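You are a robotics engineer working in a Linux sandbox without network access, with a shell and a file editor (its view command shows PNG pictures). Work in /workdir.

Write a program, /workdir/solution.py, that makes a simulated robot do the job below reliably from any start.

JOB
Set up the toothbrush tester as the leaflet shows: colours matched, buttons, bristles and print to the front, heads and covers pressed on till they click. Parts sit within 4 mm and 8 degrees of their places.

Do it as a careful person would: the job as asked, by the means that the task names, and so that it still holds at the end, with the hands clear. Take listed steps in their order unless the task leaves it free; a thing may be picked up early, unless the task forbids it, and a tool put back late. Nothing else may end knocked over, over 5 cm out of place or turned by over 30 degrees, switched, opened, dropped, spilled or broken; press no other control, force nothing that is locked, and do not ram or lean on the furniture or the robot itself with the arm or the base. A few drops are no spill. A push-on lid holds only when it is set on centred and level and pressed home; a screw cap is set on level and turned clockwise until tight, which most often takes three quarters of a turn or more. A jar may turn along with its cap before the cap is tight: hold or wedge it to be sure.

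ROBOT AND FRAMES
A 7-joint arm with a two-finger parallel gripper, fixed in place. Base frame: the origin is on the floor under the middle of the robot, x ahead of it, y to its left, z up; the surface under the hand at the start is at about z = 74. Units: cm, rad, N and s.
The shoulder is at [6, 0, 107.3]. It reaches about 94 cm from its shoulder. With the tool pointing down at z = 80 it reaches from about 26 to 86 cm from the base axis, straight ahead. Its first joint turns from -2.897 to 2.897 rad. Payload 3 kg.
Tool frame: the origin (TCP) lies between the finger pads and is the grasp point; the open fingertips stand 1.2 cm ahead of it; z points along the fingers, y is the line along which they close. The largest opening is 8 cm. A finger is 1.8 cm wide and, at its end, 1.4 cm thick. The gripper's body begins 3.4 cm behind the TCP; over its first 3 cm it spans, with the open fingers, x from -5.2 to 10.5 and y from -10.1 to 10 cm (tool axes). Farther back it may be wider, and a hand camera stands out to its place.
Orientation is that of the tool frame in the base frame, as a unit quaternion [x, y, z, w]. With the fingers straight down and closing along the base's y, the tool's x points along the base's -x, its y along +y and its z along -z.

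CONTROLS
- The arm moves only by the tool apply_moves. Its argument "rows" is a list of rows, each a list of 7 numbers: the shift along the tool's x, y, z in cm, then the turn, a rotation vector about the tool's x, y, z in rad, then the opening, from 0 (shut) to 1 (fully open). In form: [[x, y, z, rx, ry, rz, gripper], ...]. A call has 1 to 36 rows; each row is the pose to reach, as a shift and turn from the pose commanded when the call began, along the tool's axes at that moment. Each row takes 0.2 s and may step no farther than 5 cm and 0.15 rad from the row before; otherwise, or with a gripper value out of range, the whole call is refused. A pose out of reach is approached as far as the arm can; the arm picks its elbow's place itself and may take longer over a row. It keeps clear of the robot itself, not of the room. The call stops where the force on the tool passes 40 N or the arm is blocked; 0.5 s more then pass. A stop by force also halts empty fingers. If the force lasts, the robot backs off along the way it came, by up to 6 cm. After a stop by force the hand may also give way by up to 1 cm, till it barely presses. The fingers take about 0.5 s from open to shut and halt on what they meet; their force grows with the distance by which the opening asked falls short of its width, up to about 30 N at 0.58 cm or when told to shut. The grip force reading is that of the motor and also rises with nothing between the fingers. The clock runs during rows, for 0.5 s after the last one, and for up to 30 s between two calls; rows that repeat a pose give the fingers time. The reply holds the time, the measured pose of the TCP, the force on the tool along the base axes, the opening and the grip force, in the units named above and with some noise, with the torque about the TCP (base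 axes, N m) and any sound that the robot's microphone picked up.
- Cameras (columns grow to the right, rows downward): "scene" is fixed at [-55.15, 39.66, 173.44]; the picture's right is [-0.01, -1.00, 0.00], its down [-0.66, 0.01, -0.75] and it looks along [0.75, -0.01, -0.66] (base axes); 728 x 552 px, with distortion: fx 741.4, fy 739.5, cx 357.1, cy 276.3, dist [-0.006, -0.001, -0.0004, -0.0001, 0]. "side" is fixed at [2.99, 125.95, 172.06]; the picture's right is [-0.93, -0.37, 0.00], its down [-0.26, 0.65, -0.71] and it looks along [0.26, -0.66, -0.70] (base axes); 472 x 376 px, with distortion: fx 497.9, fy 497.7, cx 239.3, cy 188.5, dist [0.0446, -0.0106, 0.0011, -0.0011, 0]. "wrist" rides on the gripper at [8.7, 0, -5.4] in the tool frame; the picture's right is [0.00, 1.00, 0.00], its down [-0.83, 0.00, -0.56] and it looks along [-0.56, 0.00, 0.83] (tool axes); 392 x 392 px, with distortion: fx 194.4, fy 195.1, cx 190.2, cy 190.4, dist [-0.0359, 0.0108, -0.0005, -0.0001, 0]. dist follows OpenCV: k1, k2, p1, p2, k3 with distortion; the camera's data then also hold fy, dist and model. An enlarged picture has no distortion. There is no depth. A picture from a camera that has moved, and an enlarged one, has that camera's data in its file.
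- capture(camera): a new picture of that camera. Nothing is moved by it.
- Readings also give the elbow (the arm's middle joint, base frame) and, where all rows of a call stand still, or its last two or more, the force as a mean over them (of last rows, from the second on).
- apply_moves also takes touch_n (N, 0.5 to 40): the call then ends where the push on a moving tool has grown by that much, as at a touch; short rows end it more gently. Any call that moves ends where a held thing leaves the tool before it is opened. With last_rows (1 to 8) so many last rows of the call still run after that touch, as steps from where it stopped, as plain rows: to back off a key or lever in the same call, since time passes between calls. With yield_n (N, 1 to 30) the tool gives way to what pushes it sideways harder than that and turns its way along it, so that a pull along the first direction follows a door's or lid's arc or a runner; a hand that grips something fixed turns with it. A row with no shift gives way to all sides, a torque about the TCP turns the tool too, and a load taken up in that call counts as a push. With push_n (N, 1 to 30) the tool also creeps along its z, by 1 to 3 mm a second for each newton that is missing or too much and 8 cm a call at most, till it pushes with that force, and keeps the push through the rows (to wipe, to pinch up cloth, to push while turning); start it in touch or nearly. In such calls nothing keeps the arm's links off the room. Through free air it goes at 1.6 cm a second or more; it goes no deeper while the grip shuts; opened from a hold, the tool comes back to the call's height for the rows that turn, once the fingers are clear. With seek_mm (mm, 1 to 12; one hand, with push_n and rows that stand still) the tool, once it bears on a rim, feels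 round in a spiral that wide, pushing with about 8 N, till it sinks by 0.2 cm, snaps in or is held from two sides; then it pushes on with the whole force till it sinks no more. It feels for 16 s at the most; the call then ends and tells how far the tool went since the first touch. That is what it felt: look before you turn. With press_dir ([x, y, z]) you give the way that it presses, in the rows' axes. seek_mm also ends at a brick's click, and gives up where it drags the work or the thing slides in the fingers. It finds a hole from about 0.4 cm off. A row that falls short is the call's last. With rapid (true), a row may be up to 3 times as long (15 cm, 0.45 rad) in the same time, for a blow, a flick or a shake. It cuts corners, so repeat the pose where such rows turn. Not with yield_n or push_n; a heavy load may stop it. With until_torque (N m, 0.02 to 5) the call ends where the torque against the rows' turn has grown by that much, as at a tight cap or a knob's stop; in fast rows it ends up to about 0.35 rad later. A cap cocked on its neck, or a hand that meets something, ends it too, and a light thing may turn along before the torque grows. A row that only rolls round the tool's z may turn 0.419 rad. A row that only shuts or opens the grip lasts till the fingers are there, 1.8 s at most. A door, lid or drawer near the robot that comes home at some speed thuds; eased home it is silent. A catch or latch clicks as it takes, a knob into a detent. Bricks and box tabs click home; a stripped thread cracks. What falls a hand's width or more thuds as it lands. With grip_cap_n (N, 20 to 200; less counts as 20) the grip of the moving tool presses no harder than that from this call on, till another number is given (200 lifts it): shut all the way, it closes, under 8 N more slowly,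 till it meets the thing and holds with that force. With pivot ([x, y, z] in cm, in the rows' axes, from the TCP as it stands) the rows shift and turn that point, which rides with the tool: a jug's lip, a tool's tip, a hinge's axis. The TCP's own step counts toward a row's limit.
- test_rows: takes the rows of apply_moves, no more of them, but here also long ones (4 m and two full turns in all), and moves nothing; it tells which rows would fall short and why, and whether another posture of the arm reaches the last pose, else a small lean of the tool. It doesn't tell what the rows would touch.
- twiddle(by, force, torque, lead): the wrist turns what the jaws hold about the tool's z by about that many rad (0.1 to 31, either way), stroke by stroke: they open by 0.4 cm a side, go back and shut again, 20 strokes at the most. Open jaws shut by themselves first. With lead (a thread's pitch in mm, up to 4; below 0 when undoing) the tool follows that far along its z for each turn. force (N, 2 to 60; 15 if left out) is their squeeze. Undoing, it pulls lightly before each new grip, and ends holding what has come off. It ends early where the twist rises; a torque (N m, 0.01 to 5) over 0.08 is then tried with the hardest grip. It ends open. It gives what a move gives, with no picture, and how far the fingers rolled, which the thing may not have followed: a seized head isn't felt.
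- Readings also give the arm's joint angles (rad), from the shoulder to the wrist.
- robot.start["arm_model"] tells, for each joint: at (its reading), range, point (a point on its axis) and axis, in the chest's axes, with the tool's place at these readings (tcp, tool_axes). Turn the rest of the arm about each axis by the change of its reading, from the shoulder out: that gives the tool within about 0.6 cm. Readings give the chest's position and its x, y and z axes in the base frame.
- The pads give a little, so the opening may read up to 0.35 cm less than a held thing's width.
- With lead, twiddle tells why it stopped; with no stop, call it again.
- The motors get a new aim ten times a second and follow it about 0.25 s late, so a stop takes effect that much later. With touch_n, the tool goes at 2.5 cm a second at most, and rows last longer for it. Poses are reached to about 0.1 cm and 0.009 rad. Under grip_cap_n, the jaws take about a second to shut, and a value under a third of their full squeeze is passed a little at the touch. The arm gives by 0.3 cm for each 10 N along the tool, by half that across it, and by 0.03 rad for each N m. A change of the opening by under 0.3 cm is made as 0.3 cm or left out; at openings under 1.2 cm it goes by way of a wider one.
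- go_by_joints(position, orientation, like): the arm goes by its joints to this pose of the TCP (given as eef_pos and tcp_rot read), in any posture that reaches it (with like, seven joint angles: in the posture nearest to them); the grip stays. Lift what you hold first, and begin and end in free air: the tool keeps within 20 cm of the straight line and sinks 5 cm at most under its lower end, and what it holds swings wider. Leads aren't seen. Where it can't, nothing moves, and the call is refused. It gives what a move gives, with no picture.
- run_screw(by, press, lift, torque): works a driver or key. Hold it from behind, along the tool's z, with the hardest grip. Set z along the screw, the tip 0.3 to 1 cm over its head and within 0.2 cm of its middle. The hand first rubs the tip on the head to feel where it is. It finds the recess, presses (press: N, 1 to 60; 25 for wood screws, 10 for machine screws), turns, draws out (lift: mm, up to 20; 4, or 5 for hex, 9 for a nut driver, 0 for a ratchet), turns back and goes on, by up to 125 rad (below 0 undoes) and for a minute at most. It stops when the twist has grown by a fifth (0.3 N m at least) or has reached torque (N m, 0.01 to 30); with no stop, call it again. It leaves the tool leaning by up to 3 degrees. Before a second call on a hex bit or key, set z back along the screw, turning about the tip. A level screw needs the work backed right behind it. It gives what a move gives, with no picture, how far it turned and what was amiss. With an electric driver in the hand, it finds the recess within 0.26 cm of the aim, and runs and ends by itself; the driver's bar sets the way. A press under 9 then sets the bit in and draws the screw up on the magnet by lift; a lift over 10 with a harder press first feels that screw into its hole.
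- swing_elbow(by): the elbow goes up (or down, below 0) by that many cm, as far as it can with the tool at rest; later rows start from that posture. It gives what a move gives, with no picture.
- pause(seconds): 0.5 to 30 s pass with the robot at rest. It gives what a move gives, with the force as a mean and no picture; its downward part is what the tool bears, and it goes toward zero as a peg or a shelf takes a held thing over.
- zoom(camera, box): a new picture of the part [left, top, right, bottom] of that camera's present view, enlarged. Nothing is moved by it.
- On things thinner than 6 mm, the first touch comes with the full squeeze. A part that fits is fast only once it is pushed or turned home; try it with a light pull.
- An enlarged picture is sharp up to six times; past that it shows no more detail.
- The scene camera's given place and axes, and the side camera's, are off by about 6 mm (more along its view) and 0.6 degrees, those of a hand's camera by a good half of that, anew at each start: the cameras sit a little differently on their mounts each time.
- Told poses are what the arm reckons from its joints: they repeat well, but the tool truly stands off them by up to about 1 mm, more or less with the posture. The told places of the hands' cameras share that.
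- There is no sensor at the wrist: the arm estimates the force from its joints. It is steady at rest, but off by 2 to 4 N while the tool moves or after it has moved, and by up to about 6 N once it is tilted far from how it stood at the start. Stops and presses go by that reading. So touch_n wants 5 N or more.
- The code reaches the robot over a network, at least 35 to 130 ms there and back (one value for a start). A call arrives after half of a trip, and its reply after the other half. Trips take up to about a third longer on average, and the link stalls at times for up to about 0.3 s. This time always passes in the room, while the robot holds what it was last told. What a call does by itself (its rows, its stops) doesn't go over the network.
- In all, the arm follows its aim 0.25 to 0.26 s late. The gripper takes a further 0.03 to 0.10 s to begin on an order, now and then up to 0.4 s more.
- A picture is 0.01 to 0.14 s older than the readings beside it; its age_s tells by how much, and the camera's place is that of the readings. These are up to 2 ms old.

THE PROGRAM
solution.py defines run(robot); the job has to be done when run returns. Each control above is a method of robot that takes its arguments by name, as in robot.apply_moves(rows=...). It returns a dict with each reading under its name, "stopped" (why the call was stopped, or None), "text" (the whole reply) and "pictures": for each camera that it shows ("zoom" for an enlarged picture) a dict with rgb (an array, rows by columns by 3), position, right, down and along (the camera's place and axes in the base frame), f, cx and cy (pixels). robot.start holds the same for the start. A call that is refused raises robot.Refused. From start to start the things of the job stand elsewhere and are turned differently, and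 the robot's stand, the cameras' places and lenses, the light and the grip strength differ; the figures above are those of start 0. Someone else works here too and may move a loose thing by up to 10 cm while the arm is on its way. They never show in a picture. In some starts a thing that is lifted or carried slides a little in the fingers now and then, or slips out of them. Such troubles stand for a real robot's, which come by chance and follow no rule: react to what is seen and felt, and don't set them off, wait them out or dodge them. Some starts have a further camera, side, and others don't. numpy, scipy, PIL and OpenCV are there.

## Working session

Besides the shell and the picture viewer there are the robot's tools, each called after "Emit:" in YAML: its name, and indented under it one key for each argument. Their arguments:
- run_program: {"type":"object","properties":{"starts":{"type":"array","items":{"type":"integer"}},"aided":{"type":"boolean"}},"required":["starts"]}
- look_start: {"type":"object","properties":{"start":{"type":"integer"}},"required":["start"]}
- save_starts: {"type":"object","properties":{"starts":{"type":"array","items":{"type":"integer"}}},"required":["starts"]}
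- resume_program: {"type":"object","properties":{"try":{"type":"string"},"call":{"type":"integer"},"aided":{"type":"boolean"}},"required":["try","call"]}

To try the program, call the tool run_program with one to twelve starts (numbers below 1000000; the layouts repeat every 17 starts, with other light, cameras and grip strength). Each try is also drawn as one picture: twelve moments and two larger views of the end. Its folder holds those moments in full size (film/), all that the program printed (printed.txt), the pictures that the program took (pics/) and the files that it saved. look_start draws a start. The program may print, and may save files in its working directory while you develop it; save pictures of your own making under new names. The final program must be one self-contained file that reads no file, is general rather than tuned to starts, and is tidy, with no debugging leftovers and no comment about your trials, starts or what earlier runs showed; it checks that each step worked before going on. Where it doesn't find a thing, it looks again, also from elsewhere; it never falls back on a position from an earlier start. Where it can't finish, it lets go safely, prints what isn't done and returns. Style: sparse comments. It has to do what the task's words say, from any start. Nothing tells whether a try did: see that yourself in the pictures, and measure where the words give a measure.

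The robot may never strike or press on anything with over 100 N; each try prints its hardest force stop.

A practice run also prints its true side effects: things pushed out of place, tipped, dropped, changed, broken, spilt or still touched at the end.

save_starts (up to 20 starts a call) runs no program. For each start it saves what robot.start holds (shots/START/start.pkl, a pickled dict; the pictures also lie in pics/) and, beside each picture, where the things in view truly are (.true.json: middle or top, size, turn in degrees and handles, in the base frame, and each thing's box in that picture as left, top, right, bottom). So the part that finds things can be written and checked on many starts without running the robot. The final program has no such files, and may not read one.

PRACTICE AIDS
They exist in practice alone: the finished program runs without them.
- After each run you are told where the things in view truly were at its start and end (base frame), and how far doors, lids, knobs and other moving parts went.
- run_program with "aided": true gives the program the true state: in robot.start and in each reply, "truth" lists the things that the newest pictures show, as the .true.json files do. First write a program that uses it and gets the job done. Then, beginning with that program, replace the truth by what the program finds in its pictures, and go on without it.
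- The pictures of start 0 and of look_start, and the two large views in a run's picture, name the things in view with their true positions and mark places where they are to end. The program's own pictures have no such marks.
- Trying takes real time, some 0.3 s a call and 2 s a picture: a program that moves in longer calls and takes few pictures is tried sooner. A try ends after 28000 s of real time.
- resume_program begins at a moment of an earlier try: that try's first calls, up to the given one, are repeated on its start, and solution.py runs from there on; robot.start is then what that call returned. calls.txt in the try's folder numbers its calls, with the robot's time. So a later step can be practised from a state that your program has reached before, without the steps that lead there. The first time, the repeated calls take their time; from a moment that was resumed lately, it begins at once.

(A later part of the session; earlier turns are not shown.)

```bash
cd /workdir && ls && cat mk.sh && wc -l src/*.py && cat tpa.sh && awk 'length>120{print FILENAME": "FNR}' src/*.py
```

```text
cal0.py
cal1.py
cal2.py
col.py
dev.py
ed.py
ends.py
exp.py
expc.py
layouts.pkl
ld.py
lg.sh
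lib0.py
m0.npy
meas.py
meas2.py
mk.sh
mkstate.py
mont.py
pics
ref.py
rg.py
rs.py
runs
rx.py
seq.py
sf.py
shots
showlog.py
solution.py
src
src_final1.txt
src_old1
src_old10
src_old11
src_old12
src_old13
src_old14
src_old2
src_old3
src_old4
src_old5
src_old6
src_old7
src_old8
src_old9
st.py
start0
state.pkl
t.py
t2.py
tall.py
tc.py
tcard.py
tcard2.py
th.py
th2.py
tk.py
tm.py
tp.py
tpa.sh
tq.py
ts.py
tsc.py
tsc2.py
tsv.py
v
x1.py
x2.py
x3.py
x4.py
x5.py
x6.py
x7.py
xd.py
xd1.py
xd2.py
xd3.py
xd4.py
xd5.py
xd6.py
xd7.py
xr.py
cd /workdir; cat src/*.py dev.py $1 > solution.py; python -m pyflakes solution.py 2>/dev/null | grep -v "redefinition\|imported but"; python -c "import ast;ast.parse(open('/workdir/solution.py').read())"
   121 src/1_geo.py
   125 src/2_shapes.py
   212 src/3_see.py
   344 src/4_find.py
   150 src/5_arm.py
    66 src/6_eye.py
   456 src/7_plan.py
   660 src/8_job.py
  2134 total
cd /workdir; export OMP_NUM_THREADS=1 OPENBLAS_NUM_THREADS=1; (python tp.py 0 1 2 3 4 5 6 7 8 > /tmp/a.txt 2>&1 & python tp.py 9 10 11 12 13 14 15 16 > /tmp/b.txt 2>&1; wait); cat /tmp/a.txt /tmp/b.txt | cut -c1-260
```

```bash
cd /workdir; cat xd7.py
```

```text
# forced card drop (my own opening of the fingers) after a random number of carrying rows
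def meddle(S,k):
    j=S['job']; p=j.held
    if 'left' not in S:
        rng=np.random.default_rng(int(abs(j.arm.at[:3,3]).sum()*1000+abs(j.eye.lens['f'])*1000)); S['left']=int(rng.integers(8,85)); print('PLAN',S['left'])
    if not p or p.kind!='card' or len(k)>1 or len(k['rows'])<2 or S['left']<0 or len(k['rows'])>30: return
    for i,r in enumerate(k['rows']):
        T=j.arm.aim@pose(r[:3],turn(r[3:6]))@j.grip; z=p.points(T)[:,2].min()-TABLE
        if z<3.2: continue
        S['left']-=1
        if S['left']<0:
            rows=[list(x) for x in k['rows']]; rows+=[list(rows[-1]) for _ in range(max(0,i+7-len(rows)))]
            for x in rows[i:i+3]: x[6]=min(1,(j.arm.opening+2)/8)
            k['rows']=rows[:36]; print(f"FORCED DROP {p.name} z {z:.1f} at uv {S['uv'](T[:3,3])}"); return
```

```bash
cd /workdir && cat src/7_plan.py
```

```text
# ---------------------------------------------------------------- planning

HOVER = 6.0
LOW = 4.7                       # a load is carried at least this high over the table
NOTHING = np.zeros((1, 3))      # stands for no surface at all
SYMMETRY = {"cradle": 2, "cover": 4}


@dataclass(eq=False)
class Grasp:
    T: np.ndarray       # the tool's pose in the thing's frame
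    width: float
    cost: float = 0.0
    play: float = 1.8   # how much wider the fingers stand as they come down
    skew: float = 0.0   # how far the hand must lean across the thing to reach it

    def tool(self, T):
        return T @ self.T @ pose(R=turn(self.skew * X))

    def akin(self, other):
        """Whether both hold the same corner of the card, with each finger on the same face."""
        return self.T[0, 3] * other.T[0, 3] > 0 and self.T[:3, 1] @ other.T[:3, 1] > 0


def level(tool):
    return lean_of(tool) > 1.5


def backed(tool, distance):
    """Where the hand comes from: from above, or from behind if one finger is to go under the thing."""
    return shifted(tool, distance * (-tool[:3, 2] if abs(tool[2, 1]) > 0.36 else Z))


def grasps(points, yaws, tilts, width, cost=0.0):
    return [Grasp(pose(point, down(yaw, tilt)), width, cost + 0.05 * k)
            for k, point in enumerate(points) for yaw in yaws for tilt in tilts]


FRONT, BACK = -np.pi / 2, np.pi / 2
TILTS = (0, -0.25, 0.25, -0.5, 0.5)
ASIDE = (0, -0.5, 0.5, -1, 1, -1.57, 1.57, -2.3, 2.3, 3.14)
GRASPS = {
    "cradle": [grasp for yaw, width in ((FRONT, 4.0), (BACK, 4.0), (0, 4.8), (np.pi, 4.8)) for grasp in
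               grasps([(0, 0, 2.2), (0, 0, 2.55)], [yaw], TILTS + (-0.8, 0.8), width, 0.01 * width)
               + grasps([turn(yaw * Z) @ (-1.4, 0, 2.3)], [yaw], (0.55, 0.65, 0.8), width)],
    "handle": [grasp for a in ASIDE for grasp in grasps([(0, 0, 12)], [FRONT + a], TILTS, 2.35, 0.3 * abs(a))],
    "head": [grasp for a in ASIDE for grasp in grasps([(0, 0, 4.9)], [FRONT + a], TILTS, 0.9, 0.3 * abs(a))],
    "cover": grasps([(0, 0, 1.6), (0, 0, 1.9)], (FRONT, BACK, 0, np.pi), TILTS, 1.9),
    "card": [grasp for side in (-1, 1) for way, cost in ((1, 0), (-1, 2.5)) for grasp in
             grasps([(9.0 * side, 0, 13.0)], [0 if side * way > 0 else np.pi],
                    -way * np.array([0, 0.3, 0.6, 0.97, 1.08, 1.2]), 0.3, cost)],
}
# Points on the card's rim, each with the way across to the far edge.
RIM = ([(np.array([x, 0, 7 + 7 * k]), -14 * k * Z) for k in (-1, 1) for x in (-9, -4, 0, 4, 9)]
       + [(np.array([10 * k, 0, z]), -20 * k * X) for k in (-1, 1) for z in (1, 4, 7, 10, 13)])
# Where a lying part is taken: heights along its axis, and how far above that axis.
LYING = {"cradle": ((2.45, 1.7, 1.1), (0, 0.7, 1.4)), "handle": ((11.3, 9.5), (0.1, 0.45, 0.8)),
         "head": ((6.3,), (0.7, 1.08)), "cover": ((1.5, 1.0), (0.45, 0.8))}


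def grasps_for(part):
    """The ways to take a part as it rests."""
    R = part.T[:3, :3]
    if R[2, 2] > 0.8 or part.kind == "card":
        return GRASPS[part.kind]
    heights, lifts = LYING[part.kind]
    size = np.ptp(part.shape.vertices, axis=0)
    if part.kind in ROUND:
        across = [(unit(np.cross(R[:, 2], Z)), 2.45 if part.kind == "handle" else 1.2, heights)]
        if part.kind == "head":
            across.append((unit(R[:, 2] * (1, 1, 0)), size[2], (size[2] / 2,)))
    else:
        across = [(R[:, k], size[k], heights if k < 2 else (size[k] / 2,)) for k in range(3) if abs(R[2, k]) < 0.35]
    found, centre = [], -0.3 * Y * (part.kind == "head")
    for axis, width, heights in across:
        for y in (axis, -axis):
            z = -unit(Z - y * y[2])
            axes = np.c_[np.cross(y, z), y, z]
            for (k, height), lift, tilt in product(enumerate(heights), lifts, np.arange(-0.45, 0.8, 0.15)):
                tool = pose(apply(part.T, centre + height * Z) - lift * z, axes @ turn(tilt * Y))
                found.append(Grasp(inverse(part.T) @ tool, width, 0.05 * k + 0.3 * lift))
    return found


def hand_boxes(opening):
    """Lowest and highest (x, |y|, z) of boxes round the hand, in the tool frame. The first three are a finger."""
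    h = opening / 2
    return np.array([[(-0.95, h, -1.1), (0.95, h + 1.45, 1.22)],
                     [(-1.1, h + 0.4, -2.0), (1.1, h + 2.2, -0.6)],
                     [(-1.3, h + 0.4, -3.4), (1.3, h + 2.9, -2.0)],
                     [(-3.3, -3.3, -11), (3.3, 10.3, -3.4)],
                     [(-5.3, -2.3, -9), (10.6, 2.3, -3.4)],
                     [(-5.5, -5.5, -30), (5.5, 5.5, -11)]])


def box_gap(points, low, high):
    """The least distance from the points to a box; it is negative if one lies inside."""
    out = np.array([np.maximum(a - column, column - b) for column, a, b in zip(points.T, low, high)])
    deepest = out.max(0).min(initial=np.inf)
    return deepest if deepest < 0 else np.sqrt((np.maximum(out, 0) ** 2).sum(0).min(initial=np.inf))


class Planner:
    """Finds grasps and paths that the arm reaches and that keep clear of the things on the table."""

    def __init__(self, arm, table):
        self.arm, self.table = arm, table

    def surfaces(self, *but):
        return np.vstack([NOTHING] + [apply(thing.T, thing.shape.skin) for thing in self.table.known(*but)])

    def clearance(self, T, opening, surfaces, load=None, thinner=0.3):
        """The least gap from the hand, or from a load (thing, its pose in the tool frame), to these surfaces
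        and the table. The fingers, whose shape is known best, count as somewhat thinner."""
        local = apply(inverse(T), surfaces[norm(surfaces - T[:3, 3]) < 34])
        folded = np.c_[local[:, 0], abs(local[:, 1]), local[:, 2]]
        gaps = []
        for i, (low, high) in enumerate(hand_boxes(opening)):
            corners = apply(T, box(*zip(low * (1, 0, 1) - high * Y, high)))
            gaps.append(min(box_gap(folded, low, high), self.table.gap(corners)) + thinner * (i < 3))
        if load:
            thing, grip = load
            corners = thing.shape.vertices
            gaps += [box_gap(apply(inverse(grip), local), corners.min(0), corners.max(0)),
                     thing.points(T @ grip)[:, 2].min() - TABLE]
        return min(gaps)

    def elbow_room(self, T, surfaces, drift=0.0):
        """The least gap from the wrist and forearm to these surfaces. It counts as small where the elbow
        or the wrist is stretched, and as negative beyond the arm's reach."""
        joints = self.arm.solve(T)
        if joints is None:
            return -1.0
        centres, radii = self.arm.limbs(joints)
        gaps = np.minimum(self.table.gap(centres[:, None]), cdist(centres, surfaces).min(1)) - radii - drift
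        # A nearly straight wrist flips over unless the fingers stay in the arm's plane.
        _, shoulder, _, elbow, twist, bend, _ = joints
        wrist = max(0.8 + (11 - 4 * abs(twist)) * bend, 1.6 * (abs(bend * np.sin(twist)) < 0.035))
        return min(*gaps, 10 + 9 * shoulder, 8 * elbow - 2.9, wrist, 20 - 10 * abs(twist))

    def reachable(self, T, surfaces, drift=0.0):
        return self.elbow_room(T, surfaces, drift) > 1.5

    def risk(self, part, T, grasp, surfaces):
        """What it costs that the arm comes near other things as it comes down on the part, were that at T."""
        tool, opening = grasp.tool(T), grasp.width + grasp.play
        own = apply(inverse(grasp.T), part.shape.skin)
        if min(box_gap(np.c_[own[:, 0], abs(own[:, 1]), own[:, 2]], *b) for b in hand_boxes(opening)[3:]) < 0.3:
            return np.inf
        hand = np.inf
        for distance in (0, 1.5, 3.5, HOVER):
            hand = min(hand, self.clearance(backed(tool, distance), opening, surfaces))
            if hand <= 0.42:
                return np.inf
        stations = [tool, backed(tool, HOVER)] + [shifted(tool, 30 * Z)] * int(level(tool))
        arm = min(self.elbow_room(station, surfaces) for station in stations)
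        return 0.3 * max(0.7 - hand, 0) + 0.3 * max(4.5 - arm, 0) if arm > 1.5 else np.inf

    def takes(self, part, *ignored, among=None):
        """The grasps with which the hand gets at the part where it is."""
        surfaces, found = self.surfaces(part, *ignored), []
        for grasp in grasps_for(part) if among is None else among:
            options = [grasp, replace(grasp, play=0.9, cost=grasp.cost + 0.7)]
            if part.kind == "card" and part.T[2, 2] > 0.99:
                options += [replace(grasp, skew=skew, cost=grasp.cost + 5) for skew in (-0.06, 0.06, -0.13, 0.13)]
            for option in options:
                risk = self.risk(part, part.T, option, surfaces)
                if risk < np.inf:
                    found.append(replace(option, cost=option.cost + risk))
                    break
        return [grasp for grasp in found if not grasp.skew] or found

    def link(self, part, options, targets, check=None):
        """The best of the grasps that serves at one of the targets, given as (pose, cost), with that pose."""
        if not options or not targets:
            return None
        surfaces, holds = self.surfaces(part), np.array([grasp.T for grasp in options])
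        tools = np.array([T for T, _ in targets])[:, None] @ holds
        costs = (lean_of(tools) ** 2 + lean_of(part.T @ holds) ** 2 + [0.3 * part.mishaps(hold) for hold in holds]
                 + 0.04 * abs(wrap(twist_of(tools) - self.arm.bearing(tools) - np.pi))
                 + np.add.outer([cost for _, cost in targets], [grasp.cost for grasp in options]))
        lowest = (tools[..., 2, :3] @ box((-5.3, 10.6), (0,), (-3.4,)).T).min(-1) + tools[..., 2, 3]
        costs[(lean_of(tools) > 1.45) | (lowest < TABLE + 0.4)] = np.inf
        least, best = np.inf, None
        for i, k in zip(*np.unravel_index(np.argsort(costs, axis=None, kind="stable"), costs.shape)):
            if costs[i, k] >= least:
                break
            grasp, target = options[k], targets[i][0]
            total = costs[i, k] + self.risk(part, target, Grasp(grasp.T, grasp.width), surfaces)
            if total < least and (check is None or check(grasp, target)):
                least, best = total, (grasp, target)
        return best

    def room(self, part, T, surfaces):
        """The gap round the part, were it at T."""
        corners = part.shape.vertices
        return box_gap(apply(inverse(T), surfaces), corners.min(0), corners.max(0))

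    def free_spots(self, part, surfaces, onward):
        """A few roomy and a few handy spots on the table, with their costs. Handy ones are near the part and
        its way onward, and well away from the table's edge."""
        spots = apply(self.table.plinth.T, box(np.arange(-39, 40, 3), np.arange(-18, 16, 3), (0,)))
        around = lathe((0, 4))[::4]
        spots = spots[self.table.bare((spots[:, None] + around).reshape(-1, 3)).reshape(len(spots), -1).all(1)]
        room = np.minimum(cdist(spots[:, :2], surfaces[:, :2]).min(1), 13)
        strain = np.interp(norm(spots[:, :2]), (36, 46, 58, 80), (1.5, 0, 0, 1.2))
        costs = ((0.04 + 0.008 * part.size) * (13 - room) + strain + 0.02 * norm((spots - part.middle())[:, :2])
                 + np.interp(self.table.inset(spots), (0, 12, 15, 40), (2.4, 0, 0, 1.2)))
        if onward is not None:
            costs += 0.12 * norm((spots - onward[:3, 3])[:, :2])
        chosen = []
        for ranking, count, apart in ((4 * strain - room, 5, 8), (costs, 10, 4)):
            for k in np.argsort(ranking):
                if room[k] > 4 and len(chosen) < count and all(norm(spots[k] - spots[i]) > apart for i in chosen):
                    chosen.append(k)
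        return [(spots[k], costs[k]) for k in chosen]

    def stopovers(self, part, onward=None):
        """Poses on free spots of the table, with their costs, from which the part is easier to take."""
        surfaces = self.surfaces(part)
        tips = [(0.4, 1)] if part.kind in SYMMETRY else []
        if tips and part.T[2, 2] < -0.5:
            tips += [(1.57, 2), (2.2 if part.kind == "cover" else 1.95, 2.5)]
        rests = [(np.eye(3), 0.0)] + [(turn(tip * axis), cost) for tip, cost in tips for axis in (X, -X, Y, -Y)]
        if part.T[2, 2] < 0.8 and part.kind != "card":
            rests.append((part.T[:3, :3], 5))
        found = []
        for spot, toll in self.free_spots(part, surfaces, onward):
            for R, cost in rests:
                for yaw in np.arange(12) * np.pi / 6:
                    T = part.resting(turn(yaw * Z) @ R)
                    T = shifted(T, (spot - part.middle(T)) * (1, 1, 0))
                    back = onward[:3, 1] if onward is not None else None if part.faced else spot * (1, 1, 0)
                    if self.room(part, T, surfaces) > 2 and self.table.bears(part, T):
                        found.append((T, cost + toll + (0 if back is None else angle(T[:3, 1], back))))
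        return found

    def obstacles(self, part):
        """A grasp that only loose parts are in the way of, and those parts."""
        loose = [other for other in self.table.known(part) if other.kind in ROUND and not other.done]
        choices = [(grasp, [other for other in loose if self.hinders(other, other.T, part, grasp)])
                   for grasp in self.takes(part, *loose)]
        return min(choices, key=lambda choice: len(choice[1]) + choice[0].cost, default=(None, []))

    def hinders(self, other, T, part, grasp):
        alone = self.risk(part, part.T, grasp, NOTHING)
        return self.risk(part, part.T, grasp, apply(T, other.shape.skin)) > alone + 0.4

    def ways_apart(self, part):
        """The tops of a small part, and shifts for it: the shortest after which the hand gets at it, then those
        that give it the most room."""
        surfaces, skin, middle = self.surfaces(part), apply(part.T, part.shape.skin), part.middle()
        ends = np.array_split(skin[np.argsort(-skin @ part.T[:3, 2])], 1 + (part.kind in ROUND and part.T[2, 2] < 0.8))
        tops = [end[end[:, 2] > end[:, 2].max() - 0.1].mean(0) for end in ends]
        others = surfaces[surfaces[:, 2] > skin[:, 2].min() + 0.2]

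        def rooms(way, shares):
            return [self.room(part, shifted(part.T, t * way), others) for t in shares]

        def frees(way):
            start, *later = rooms(way, np.linspace(0, 1, 9))
            return (min(later) > min(start, 0.6) - 0.2 and self.table.inset(middle + way) > 5
                    and all(self.takes(replace(part, T=shifted(part.T, t * way)), part) for t in (0.75, 1)))

        def ways(*lengths):
            return [way for length in lengths for way in lathe((0, length))[::2]
                    if self.table.bears(part, shifted(part.T, way))]

        def toll(way):
            return 2 * max(norm((middle + way)[:2]) - 80, 0) - sum(rooms(way, (0.2, 0.5, 1)))

        return tops, list(islice(filter(frees, ways(3, 5, 8, 12)), 4)) + sorted(ways(4.5), key=toll)[:3]

    def scoop(self, card):
        """A grasp under a raised edge of a lying card, how the card then hangs from it, and stations that tilt
        the card up about its far edge and lift it."""
        surfaces, up, found = self.surfaces(card), np.sign(card.T[2, 1]) * Y, []
        for (point, across), side, pitch in product(RIM, (-1, 1), (0.75, 0.9, 1.05, 1.15)):
            hold = pose(point + 0.6 * unit(across), np.c_[np.cross(side * up, unit(across)), side * up, unit(across)])
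            grasp = Grasp(shifted(hold, (pitch - 0.4) * up), 2.1 * pitch, play=1.0, skew=side * pitch)
            risk = self.risk(card, card.T, grasp, surfaces)
            if risk < np.inf:
                tool = grasp.tool(card.T)
                lever = tool[:3, 3] - apply(card.T, point + across)
                stations = [shifted(tool, (turn(tilt * tool[:3, 0]) @ lever - lever) * (0.8, 0.8, 1))
                            for tilt in np.linspace(0, grasp.skew, 9)]
                stations.append(shifted(stations[-1], HOVER * Z))
                if (all(self.clearance(T, 1, surfaces) > 0.42 for T in stations)
                        and self.passable(stations[-1:], 1, (card, inverse(hold)))):
                    cost = risk + 3 * pitch + 0.02 * norm(point - 7 * Z) + card.mishaps(hold)
                    found.append((cost, grasp, hold, stations))
        return min(found, key=lambda option: option[0])[1:] if found else None

    def beds(self, card):
        """Poses, with their costs, from which the slanting card falls flat on open ground near the table's edge."""
        face, foot = card.T[:3, 1] * np.sign(card.T[2, 1]), min(card.points(), key=lambda point: point[2])
        slanting = shifted(card.T, -foot)
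        flat = pose(R=turn(unit(np.cross(face, Z)) * angle(face, Z))) @ slanting
        surfaces, found = self.surfaces(card), []
        for along, inset, yaw in product(np.arange(-48, 49, 4), (10, 13), np.arange(12) * np.pi / 6):
            place = self.table.edge @ standing(along, inset, 0, yaw) @ pose(-card.middle(flat) * (1, 1, 0))
            if self.room(card, place @ flat, surfaces) > 1.5 and self.table.bears(card, place @ flat):
                found.append((place @ slanting, 0.05 * norm(card.middle(place @ flat) - card.middle())))
        return found

    def ways_off(self, card):
        """The middle of a card that rests on other things, and the shifts that best bring it down on the table."""
        top, surfaces, heights = card.middle() + 0.15 * Z, self.surfaces(card), card.points()[:, 2]
        surfaces, axes = surfaces[surfaces[:, 2] < heights.max()], turn(yaw_of(card.T) * Z)

        def under(way):
            return (abs((surfaces - top - way) @ axes[:, :2]) < (10.6, 7.6)).all(1)

        def toll(way):
            swept = np.any([under(t * way) for t in np.linspace(0, 1, 6)], 0) & ~under(0)
            inset = self.table.inset(top + way)
            return (swept @ np.where(surfaces[:, 2] > heights.min(), 1, 0.05) + under(way).sum() + norm(way)
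                    + inset + 30 * max(8 - inset, norm((top + way)[:2]) - 80, 0))

        ways = lathe(*[(TABLE + 0.5 - top[2], distance) for distance in range(4, 23, 3)])[::2]
        return [top], sorted(ways, key=toll)[:5]

    def way_out(self, part):
        """Where to set the shut fingertips on a part that is hemmed in, and the shift that draws it clear."""
        surfaces = self.surfaces(part)
        tops, ways = self.ways_off(part) if part.kind == "card" else self.ways_apart(part)
        hands = [down(self.arm.bearing(part.T) + np.pi + aside, tilt)
                 for tilt in (0, -0.15, 0.15, -0.4, 0.4, -0.65, 0.65)
                 for aside in sorted(np.arange(-11, 13) * np.pi / 12, key=abs)]
        hands.sort(key=lambda R: part.mishaps(inverse(part.T) @ pose(R=R)))
        for margin, way, top, R in product((0.9, 0.3), ways, tops, hands):
            edges = box((-0.9, 0.9), (0,), (1.2,)) @ R.T
            edges = edges[edges[:, 2] < edges[:, 2].min() + 0.3]
            for lead in (0, 0.4, 0.8)[:1 + len(edges)]:
                tool = pose(top + lead * unit(way) - edges.mean(0), R)
                stations = [shifted(tool, d) for d in (0 * Z, way, way * (0.5, 0.5, 0), 1.5 * Z, HOVER * Z)]
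                if (all(self.clearance(T, 0, surfaces, thinner=margin) > margin + 0.25 for T in stations)
                        and all(self.reachable(T, surfaces) for T in stations)):
                    return tool, way * (1, 1, 0)
        return None

    def way_to_edge(self, card, options):
        """Poses by which a flat card slides to where the hand can take it by a corner that juts over the edge."""
        edge, surfaces = self.table.edge, self.surfaces(card)
        face = pose(R=turn(np.sign(card.T[2, 1]) * np.pi / 2 * X)) @ pose(-7 * Z)
        us, vs, yaws = np.arange(-62, 63, 2), np.arange(2, 62, 2), np.arange(24) * np.pi / 12
        spots, low = box(us, vs, (0,)), apply(inverse(edge), surfaces[surfaces[:, 2] < TABLE + 0.5])
        gaps = np.array([cdist(*(p @ turn(yaw * Z)[:, :2] / (10, 7) for p in (spots, low)), "chebyshev").min(1) - 1
                         for yaw in yaws])
        places = apply(edge, spots)
        open_ground = (self.table.bare(places) | (norm(places - card.middle()) < 15)) & (spots[:, 1] > 3)
        toll = np.where(open_ground & (norm(places[:, :2]) < 83), 1 + 100 * np.maximum(0.2 - gaps, 0), np.inf)
        toll = toll.reshape(len(yaws), len(us), len(vs))
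        toll[:, [0, -1]] = toll[:, :, [0, -1]] = np.inf

        def laid(k, i, j, inset=0.0):
            return edge @ standing(us[i], vs[j] + inset, 0.15, yaws[k]) @ face

        here, steps = inverse(edge) @ card.T @ inverse(face), box(*[(-1, 0, 1)] * 3).astype(int)
        start = round(yaw_of(here) / yaws[1]) % len(yaws), abs(us - here[0, 3]).argmin(), abs(vs - here[1, 3]).argmin()
        cost = np.full(toll.shape, np.inf)
        cost[start] = 0
        for _ in range(100):
            reached = ndimage.grey_erosion(cost, structure=-0.3 * norm(steps).reshape(3, 3, 3), mode="wrap")
            cost = np.minimum(cost, reached + toll)
        for k, i in zip(*np.unravel_index(np.argsort(cost[:, :, 1], axis=None), cost.shape[:2])):
            if not cost[k, i, 1] < 400:
                return []
            moved = laid(k, i, 1, inset=0.7)
            jutting = [grasp for grasp in options if self.table.gap(grasp.tool(moved)[None, :3, 3]) > 1.5]
            if any(self.risk(card, moved, grasp, surfaces) < 0.3 for grasp in jutting):
                cells = [np.array([k, i, 1])]
                while tuple(cells[-1]) != start:
                    around = (cells[-1] + steps) % cost.shape
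                    cells.append(around[np.argmin(cost[tuple(around.T)] + 0.3 * norm(steps))])
                return [laid(*cell) for cell in cells[-2::-1] or cells]

    def stroke(self, card, way):
        """Poses of the open fingertips on the card's middle that take it along as much of the way as they can."""
        surfaces, best = self.surfaces(card), []

        def clear(T):
            return self.clearance(shifted(T, 0.3 * Z), 8, surfaces) > 0.7 and self.reachable(T, surfaces)

        for yaw in np.arange(24) * np.pi / 12:
            tools = [pose(card.middle(T) + 1.35 * Z, down(yaw_of(T) + yaw)) for T in [card.T, *way]]
            best = max(best, list(takewhile(clear, tools)), key=len)
        return best

    def passable(self, stations, opening, load):
        surfaces = self.surfaces(load[0])
        poses = stations[:1] + [T for A, B in zip(stations, stations[1:]) for T in self.arm.line(A, B, 2.0)]
        return (all(self.clearance(T, opening, surfaces, load) > 2.05 for T in poses)
                and all(self.reachable(T, surfaces, drift=4) for T in poses[::-3]))

    def low_road(self, goal, opening, load):
        """Stations that lead low along a line before the plinth, and then up beside the goal."""
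        plinth = self.table.plinth.T
        for distance, tilt in product(range(8, 15), (0, 0.12, 0.25)):
            top = pose(goal[:3, 3] - distance * plinth[:3, 1], down(yaw_of(plinth) + FRONT, tilt))
            foot = shifted(top, (TABLE + LOW - load[0].points(top @ load[1])[:, 2].min()) * Z)
            corner = shifted(foot, (self.arm.aim - foot)[:3, 3] @ plinth[:3, 0] * plinth[:3, 0])
            if self.passable([corner, foot, top], opening, load):
                return corner, foot, top
        return ()

    def side_road(self, goal, side, opening, load):
        """Stations that lead the card round the outer brush on that side, rather than over the brushes."""
        plinth = self.table.plinth.T
        start = shifted(self.arm.aim, (goal - self.arm.aim)[2, 3] * Z)
        far_end = inverse(plinth @ pose((-10 * side, 4.6, 0))) @ goal
        for depths, yaw in product(((), (3,), (-7, 3)), (0.3, 0.5, 0.7)):
            stations = [plinth @ standing(12 * side, depth, 0, -yaw * side) @ far_end for depth in depths]
            if self.passable([start, *stations, goal], opening, load):
                return stations
        return ()

    def path(self, goal, opening, load=None):
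        """Two stations, over the start and over the goal, drawn in where the arm's reach is short."""
        arm, start = self.arm, self.arm.aim
        surfaces = self.surfaces(*(load or ())[:1])
        if not self.reachable(goal, surfaces):
            return None
        ends = start, goal
        needs = [min(1.5, self.clearance(T, opening, surfaces, load) - 0.15) for T in ends]
        near = norm(goal[:2, 3] - start[:2, 3]) < 3 and norm(rotvec(inverse(start) @ goal)) < 0.3

        def clear(poses, need):
            return all(self.clearance(T, opening, surfaces, load) >= need for T in poses)

        @cache
        def station(end, height, pull):
            T = ends[end]
            over = shifted(T, (height - T[2, 3]) * Z - pull * turn(arm.bearing(T) * Z) @ X)
            leg = arm.line(T, over, 1.5)
            if np.allclose(over, T) or all(self.reachable(T, surfaces) for T in leg[::-5]) and clear(leg, needs[end]):
                return over
            return None

        heights = np.r_[start[2, 3], goal[2, 3], np.arange(TABLE + 8, TABLE + 60, 2.5)]
        options = product(heights, (0, 6, 14, 24), (0, 6, 14, 24))
        for height, *pulls in sorted(options, key=lambda o: abs(o[0] - start[2, 3]) + abs(o[0] - goal[2, 3])
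                                     - 0.1 * o[0] + 1.5 * (o[1] + o[2])):
            first, second = (station(end, height, pull) for end, pull in enumerate(pulls))
            if first is None or second is None:
                continue
            across = arm.line(first, second, 2.0)
            if near and clear(across, min(needs)):
                return first, second
            if load and min(load[0].points(T @ load[1])[:, 2].min() for T in across) < TABLE + LOW - 0.2:
                continue
            if clear(across, 2.0) and all(self.reachable(T, surfaces, drift=4) for T in across[::-3]):
                return first, second
        return None
```

```bash
cd /workdir && sed -n 1,340p src/8_job.py
```

```text
# ---------------------------------------------------------------- the job

ENTRY = {"cradle": 0.7, "handle": 1.0, "head": 1.8, "cover": 1.8, "card": 1.8}     # how deep a part goes on
CLICKING = ("head", "cover")
PLAY = {    # how far a thing that takes a part may be from where it was last seen
    "plinth": (0.3, 0.3, 0.05, 0, 0, 0.01), "cradle": (0.1, 0.1, 0.02, 0, 0, 0.02),
    "handle": (0.2, 0.2, 0.02, 0.015, 0.015, 0.03), "head": (0.3, 0.3, 0.02, 0.01, 0.01, 0.08),
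}
TRIES = 14


class Job:
    def __init__(self, robot):
        self.arm = Arm(robot)
        self.eye = Eye(self.arm)
        self.table = Table()
        self.planner = Planner(self.arm, self.table)
        self.plinth = self.table.plinth
        self.first_bearing = self.arm.bearing(self.arm.at)
        self.held = self.grip = None        # the part in the hand, and its pose in the tool frame
        self.attempts = 0                   # to mount it with this grip

    # ------------------------------------------------------------ moving

    def go(self, goal):
        """Takes the tool to a pose by a clear path; tells whether there was one."""
        arm = self.arm
        stations = self.planner.path(goal, max(arm.opening, arm.width), self.held and (self.held, self.grip))
        if stations is None:
            return False
        arrived = (arm.through(stations) and arm.raise_elbow()
                   and (np.allclose(stations[-1], goal) or arm.through([goal])))
        self.check_grip()
        if not arrived:
            raise Trouble("the arm was stopped on its way")
        return True

    def reach(self, goal, what):
        if not (self.go(goal) or self.go(shifted(self.arm.aim, 8 * Z)) and self.go(goal)):
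            raise Trouble(f"there is no way to {what}")

    def withdraw(self):
        """Rises clear of everything and takes a plain posture, from wherever the arm has got to."""
        arm = self.arm
        bearing = arm.bearing(arm.at)
        height = TABLE + (50 if self.held else 40)
        plain = pose((55 * np.cos(bearing), 55 * np.sin(bearing), height), down(bearing + np.pi))
        arm.through([shifted(arm.at, 3 * Z)])
        self.check_grip()
        if not self.attempt(self.reach, plain, "withdraw"):
            arm.through([shifted(arm.at, max(0, height - arm.at[2, 3]) * Z)])
            arm.by_joints(plain, arm.solve(plain))
            self.check_grip()
        if not self.held:
            arm.width = 8

    def check_grip(self):
        part = self.held
        if part:
            part.T = self.arm.at @ self.grip
            if self.arm.opening < 0.1:
                self.held, part.T, part.lost, part.fallen, part.refuted = None, None, part.T, True, ()
                raise Trouble(f"the {part.name} slipped out")

    def held_grasp(self):
        return Grasp(inverse(self.grip), self.arm.opening)

    def let_go(self):
        arm = self.arm
        arm.follow([shifted(arm.aim, (arm.at[2, 3] - arm.aim[2, 3]) * Z)])
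        arm.jaws(arm.opening + (2.6 if self.held and self.held.kind == "head" else 1.7), 4)
        self.held = None
        arm.shift(HOVER * Z, 0.8)

    def view_from(self, target, yaw, elevation, distance):
        station = self.eye.station(target, yaw, elevation, distance)
        surfaces, load = self.planner.surfaces(self.held), self.held and (self.held, self.grip)
        return self.planner.clearance(station, 8, surfaces, load) > 2 and self.go(station)

    def views_of(self, thing, margin, count):
        """Close pictures of a thing from several sides."""
        middle, distance, views = thing.middle(), 16 + 0.6 * thing.size, []
        for aside, elevation in ((0.7, 1.05), (-0.7, 1.05), (0, 1.45), (1.7, 1.15), (-1.7, 1.15), (0, 0.8), (3.1, 1.3)):
            yaw = np.arctan2(middle[1], middle[0]) + np.pi + aside
            if len(views) < count and any(self.view_from(middle, yaw, elevation, distance + d) for d in (0, 8, 18, 30)):
                views.append(self.eye.shoot(thing.points(), margin))
        if len(views) < 2:
            raise Trouble(f"the camera does not get at the {thing.name}")
        return views

    # ------------------------------------------------------------ looking round

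    def find_plinth(self):
        for swing in (0.3, 1.0, -0.4, 1.7, -1.1, 2.4):
            bearing = np.clip(self.first_bearing - swing * np.copysign(1, self.first_bearing), -2.2, 2.2)
            middle = np.array([55 * np.cos(bearing), 55 * np.sin(bearing), TABLE])
            if self.view_from(middle, bearing + np.pi, 1.35, 46):
                if self.table.seek([self.eye.wide()], self.plinth, middle, 45):
                    return
        raise Trouble("the plinth was not found")

    def overview(self, wider=False):
        """Wide pictures of the table round the plinth."""
        T, front = self.plinth.T, yaw_of(self.plinth.T) + FRONT
        spots = [((-36, 0, 0), 1.33, 44), ((-14, 0, 0), 1.33, 42), ((0, 29, 13), 0.75, 52), ((10, 0, 0), 1.33, 42),
                 ((30, 0, 0), 1.33, 44)]
        if wider:
            spots = [((u, v, 0), 1.2, 45) for u, v in ((48, -5), (25, 18), (0, 12), (-25, 18), (-50, 5), (0, -12))]
        views = []
        for target, elevation, distance in spots:
            if any(self.view_from(apply(T, target), front, elevation, distance + more) for more in (0, 7)):
                views.append(self.eye.wide(self.held.pieces() if self.held else ()))
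        if not views:
            raise Trouble("the camera does not get over the table")
        return views

    def calibrate(self, wide):
        top, front = apply(self.plinth.T, 3 * Z), yaw_of(self.plinth.T) + FRONT
        views = []
        for aside, elevation, distance in ((0, 1.5, 27), (-1.5, 1.35, 30), (1.4, 1.35, 30), (0.8, 1.0, 29),
                                           (-0.7, 1.1, 36), (0, 0.85, 28)):
            if self.view_from(top, front + aside, elevation, distance):
                views.append(self.eye.shoot(self.plinth.points(), 1.0))
        if len(views) < 4 or self.eye.calibrate(views + wide, self.plinth) > 0.6:
            raise Trouble("the camera could not be calibrated")
        if not any(self.table.read_labels(view) for view in views[::-1]):
            raise Trouble("the labels could not be read")

    def prepare(self):
        self.arm.through([shifted(self.arm.at, max(0, TABLE + 40 - self.arm.at[2, 3]) * Z)])
        self.find_plinth()
        views = self.overview()
        if not self.table.seek(views, self.plinth, self.plinth.T[:3, 3], 20):
            raise Trouble("the plinth was lost from sight")
        self.table.seek(views, self.table.leaflet, self.plinth.T[:3, 3], 60)
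        self.calibrate(views)
        self.take_stock(views)

    def take_stock(self, views):
        if self.table.take_stock(views, self.held):
            for part in self.table.take_stock(views + self.overview(wider=True), self.held):
                part.fallen, part.refuted = not part.fallen, ()

    def survey(self):
        """Looks anew where everything is, and whether what was mounted is still in its place."""
        self.withdraw()
        views, before = self.overview(), self.plinth.T
        self.table.follow(views, self.plinth, before[:3, 3], 14)
        for part in self.table.parts:
            if part.done or part.clicked:
                part.T = self.plinth.T @ inverse(before) @ part.T
        for part in reversed(self.table.parts[:-1]):
            bears = any(other.base is part and other.done for other in self.table.parts)
            if part.done and not bears and missing(views, part):
                self.attempt(self.confirm, part)
        self.take_stock(views)

    # ------------------------------------------------------------ looking closely

    def sight(self, thing, slack, reach, starts=None, frame=None):
        """Measures a thing's pose anew in an enlarged picture; tells whether it was where it should be."""
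        view = self.eye.shoot(thing.points(), reach)
        found = best_fit([view], thing, starts or [thing.T], slack, reach, self.table.known(), frame)
        if found.share > 0.5:
            thing.T = found.T
        return found.share > 0.5

    def sight_below(self, part, examined):
        """Measures the part under the open hand. The card is seen edge-on, so only its place across shows."""
        if part.kind == "card":
            return self.sight(part, (0.02, 0.3, 0.02, 0, 0, 0.03), 0.6, frame=part.T @ pose(7 * Z))
        if examined:
            return self.sight(part, (0.3, 0.3, 0, 0, 0, 0.03), 0.6)
        return self.sight(part, FLAT, 0.6, likenesses(part, part.T))

    def sight_held(self):
        """Measures how the part sits between the fingers; tells whether that is sure."""
        self.check_grip()
        part, tool = self.held, self.arm.at
        card = part.kind == "card"
        for far in (False, True, False):
            view = self.eye.shoot(part.points(), 4 if far else 0.8, held=True)
            found = fit_held(view, part, tool, self.grip, self.arm.opening, self.table.known(), far)
            if found.share > 0.55:
                part.T, self.grip = found.T, inverse(tool) @ found.T
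            if found.share > 0.8 and not far or card:
                break
        return found.share > (0.9 if card else 0.55)

    def examine(self, part):
        """Measures the whole pose of a part from several sides."""
        views = self.views_of(part, 3, 3 if part.fallen or part.kind != "card" else 2)
        found = fit(views, part, part.T, (1, 1, 0.2, 0.02, 0.02, 0.1), 1.0, self.table.known())
        if part.kind == "card" and found.share > 0.7:
            part.T = found.T
        elif not self.table.settle(views, part):
            part.refuted += (part.middle(),)
            raise Trouble(f"the {part.name} is not where it seemed to be")
        if part.kind == "card":
            self.table.tell_front(views, part)

    # ------------------------------------------------------------ taking parts

    def goal(self, part):
        yaw = yaw_of(part.base.T if part.kind == "cover" else self.plinth.T)
        return standing(*apply(part.base.T, part.seat), yaw)

    def goals(self, part):
        count = SYMMETRY.get(part.kind, 1)
        return [(self.goal(part) @ standing(0, 0, 0, 2 * np.pi * k / count), 0.0) for k in range(count)]

    def serving(self, card):
        """The grasps with which the card can be mounted."""
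        return [grasp for grasp in GRASPS["card"] if self.planner.link(card, [grasp], self.goals(card))]

    def second_grasp(self, card, grasp, T):
        """A grasp that serves for mounting the card, and to which the hand can turn as the card stands at T."""
        surfaces = self.planner.surfaces(card)

        def turns_to(other, _):
            return all(self.arm.solve(tool) is not None and self.planner.clearance(tool, 1, surfaces) > 1
                       for tool in self.arm.line(T @ grasp.T, T @ other.T))

        return self.planner.link(card, list(filter(grasp.akin, self.serving(card))), [(T, 0)], turns_to)

    def gate(self, card, options):
        """Where the card, taken with the best of these grasps, turns in towards its slot."""
        serving = self.serving(card)
        costs = [(grasp.cost + other.cost, np.sign(grasp.T[0, 3])) for grasp in options
                 for other in filter(grasp.akin, serving)]
        _, side = min(costs, default=(0, 1))
        return self.plinth.T @ standing(28 * side, -7, 0, -0.4 * side)

    def route(self, part, options, direct=True):
        """Chooses a grasp and where to bring the part with it: to its place, or else to a stopover."""
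        planner, goals, verdicts = self.planner, self.goals(part), {}

        def in_sight(grasp, _):
            return part.kind not in CLICKING or lean_of(grasp.T) < 0.6

        def helps(grasp, T):
            if part.kind == "card":
                return self.second_grasp(part, grasp, T)
            if not direct or T[2, 2] < 0.8 and norm(T[2, :3] - part.T[2, :3]) > 0.1:
                return True
            if id(T) not in verdicts:
                moved = replace(part, T=T)
                steep = [other for other in grasps_for(moved) if lean_of(other.T) < 1.45]
                serving = planner.takes(moved, part, among=steep)
                upright = [(other, cost) for other, cost in stopovers if other[2, 2] > 0.8 > T[2, 2]]
                verdicts[id(T)] = planner.link(part, serving, goals, in_sight) or planner.link(part, serving, upright)
            return verdicts[id(T)]

        choice = direct and part.faced and planner.link(part, options, goals, in_sight)
        if choice:
            return choice
        stopovers = planner.stopovers(part, self.gate(part, options) if part.kind == "card" else None)
        return planner.link(part, options, stopovers, helps)

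    def approach(self, part, direct):
        """Brings the open hand over the part and gives the grasp."""
        examined = part.fallen or part.kind == "card"
        if examined:
            self.examine(part)
        for _ in range(5):
            choice = self.route(part, self.planner.takes(part), direct)
            if choice:
                grasp, believed, shunned = choice[0], part.T, part.shunned
                self.arm.width, part.shunned = min(grasp.width + grasp.play, 8), (*shunned, grasp.T)
                if not self.go(backed(grasp.tool(part.T), HOVER)):
                    continue
                if level(self.arm.at):
                    return grasp
                if self.sight_below(part, examined):
                    change, part.shunned = inverse(believed) @ part.T, shunned
                    if norm(change[:3, 3]) < 0.6 and norm(rotvec(change)) < 0.2:
                        return grasp
                    continue
            elif examined and direct:
                self.free(part)
            self.examine(part)
            examined = True
        raise Trouble(f"the hand does not get at the {part.name}")

    def free(self, part):
        """Makes room round a part that the hand does not get at."""
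        if part.kind == "card" and abs(part.T[2, 1]) > 0.7:
            self.shift_card(part)
            raise Trouble("the card had to be slid, and wants a new look")
        choice = part.kind != "card" and self.planner.way_out(part)
        if choice:
            return self.drag(part, *choice)
        grasp, others = self.planner.obstacles(part)
        if not others:
            raise Trouble(f"the {part.name} is hemmed in")
        for other in others:
            self.take(other, direct=False)
            self.put_aside(lambda _, T: not self.planner.hinders(other, T, part, grasp))

    def drag(self, part, tool, way):
        """Draws a part into the open with the shut fingertips on its top."""
        arm = self.arm
        arm.jaws(0)
        self.reach(shifted(tool, HOVER * Z), f"the {part.name}")
        part.shunned += (inverse(part.T) @ tool,)
        if not arm.trim(shifted(tool, 0.6 * Z), 0.5, touch_n=9):
            raise Trouble(f"the fingers did not get down to the {part.name}")
        arm.trim(shifted(tool, -0.1 * Z), 0.15)
        arm.press(arm.line(arm.aim, shifted(arm.aim, way), 0.3), push_n=8)
        arm.shift(HOVER * Z, 0.5)
        part.T, part.fallen = shifted(part.T, 0.7 * way), True

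    def shift_card(self, card):
        """Moves a lying card on: off what it rests on, or else to the table's edge."""
        if self.table.edge is None:
            raise Trouble("the table's edge was not found")
        if card.middle()[2] < TABLE + 0.6:
            self.slide(card)
        elif choice := self.planner.scoop(card):
            self.scoop(card, *choice)
        elif choice := self.planner.way_out(card):
            self.drag(card, *choice)
        else:
            raise Trouble("the card is hemmed in")
        card.lost = card.T

    def scoop(self, card, grasp, hold, stations):
        """Hooks a finger under a raised edge of the card, lifts it off and lays it flat in the open."""
        arm, tool = self.arm, grasp.tool(card.T)
        arm.jaws(grasp.width + grasp.play)
        self.reach(backed(tool, HOVER), "the card")
        card.shunned += (hold,)
        if not arm.trim(tool, 0.4, touch_n=8):
            arm.through([backed(arm.aim, HOVER)], 1.0)
            raise Trouble("the finger did not get under the card")
        arm.jaws(0, 5)
        self.held, self.grip = card, inverse(hold)
        arm.through(stations[1:], 1.2)
```

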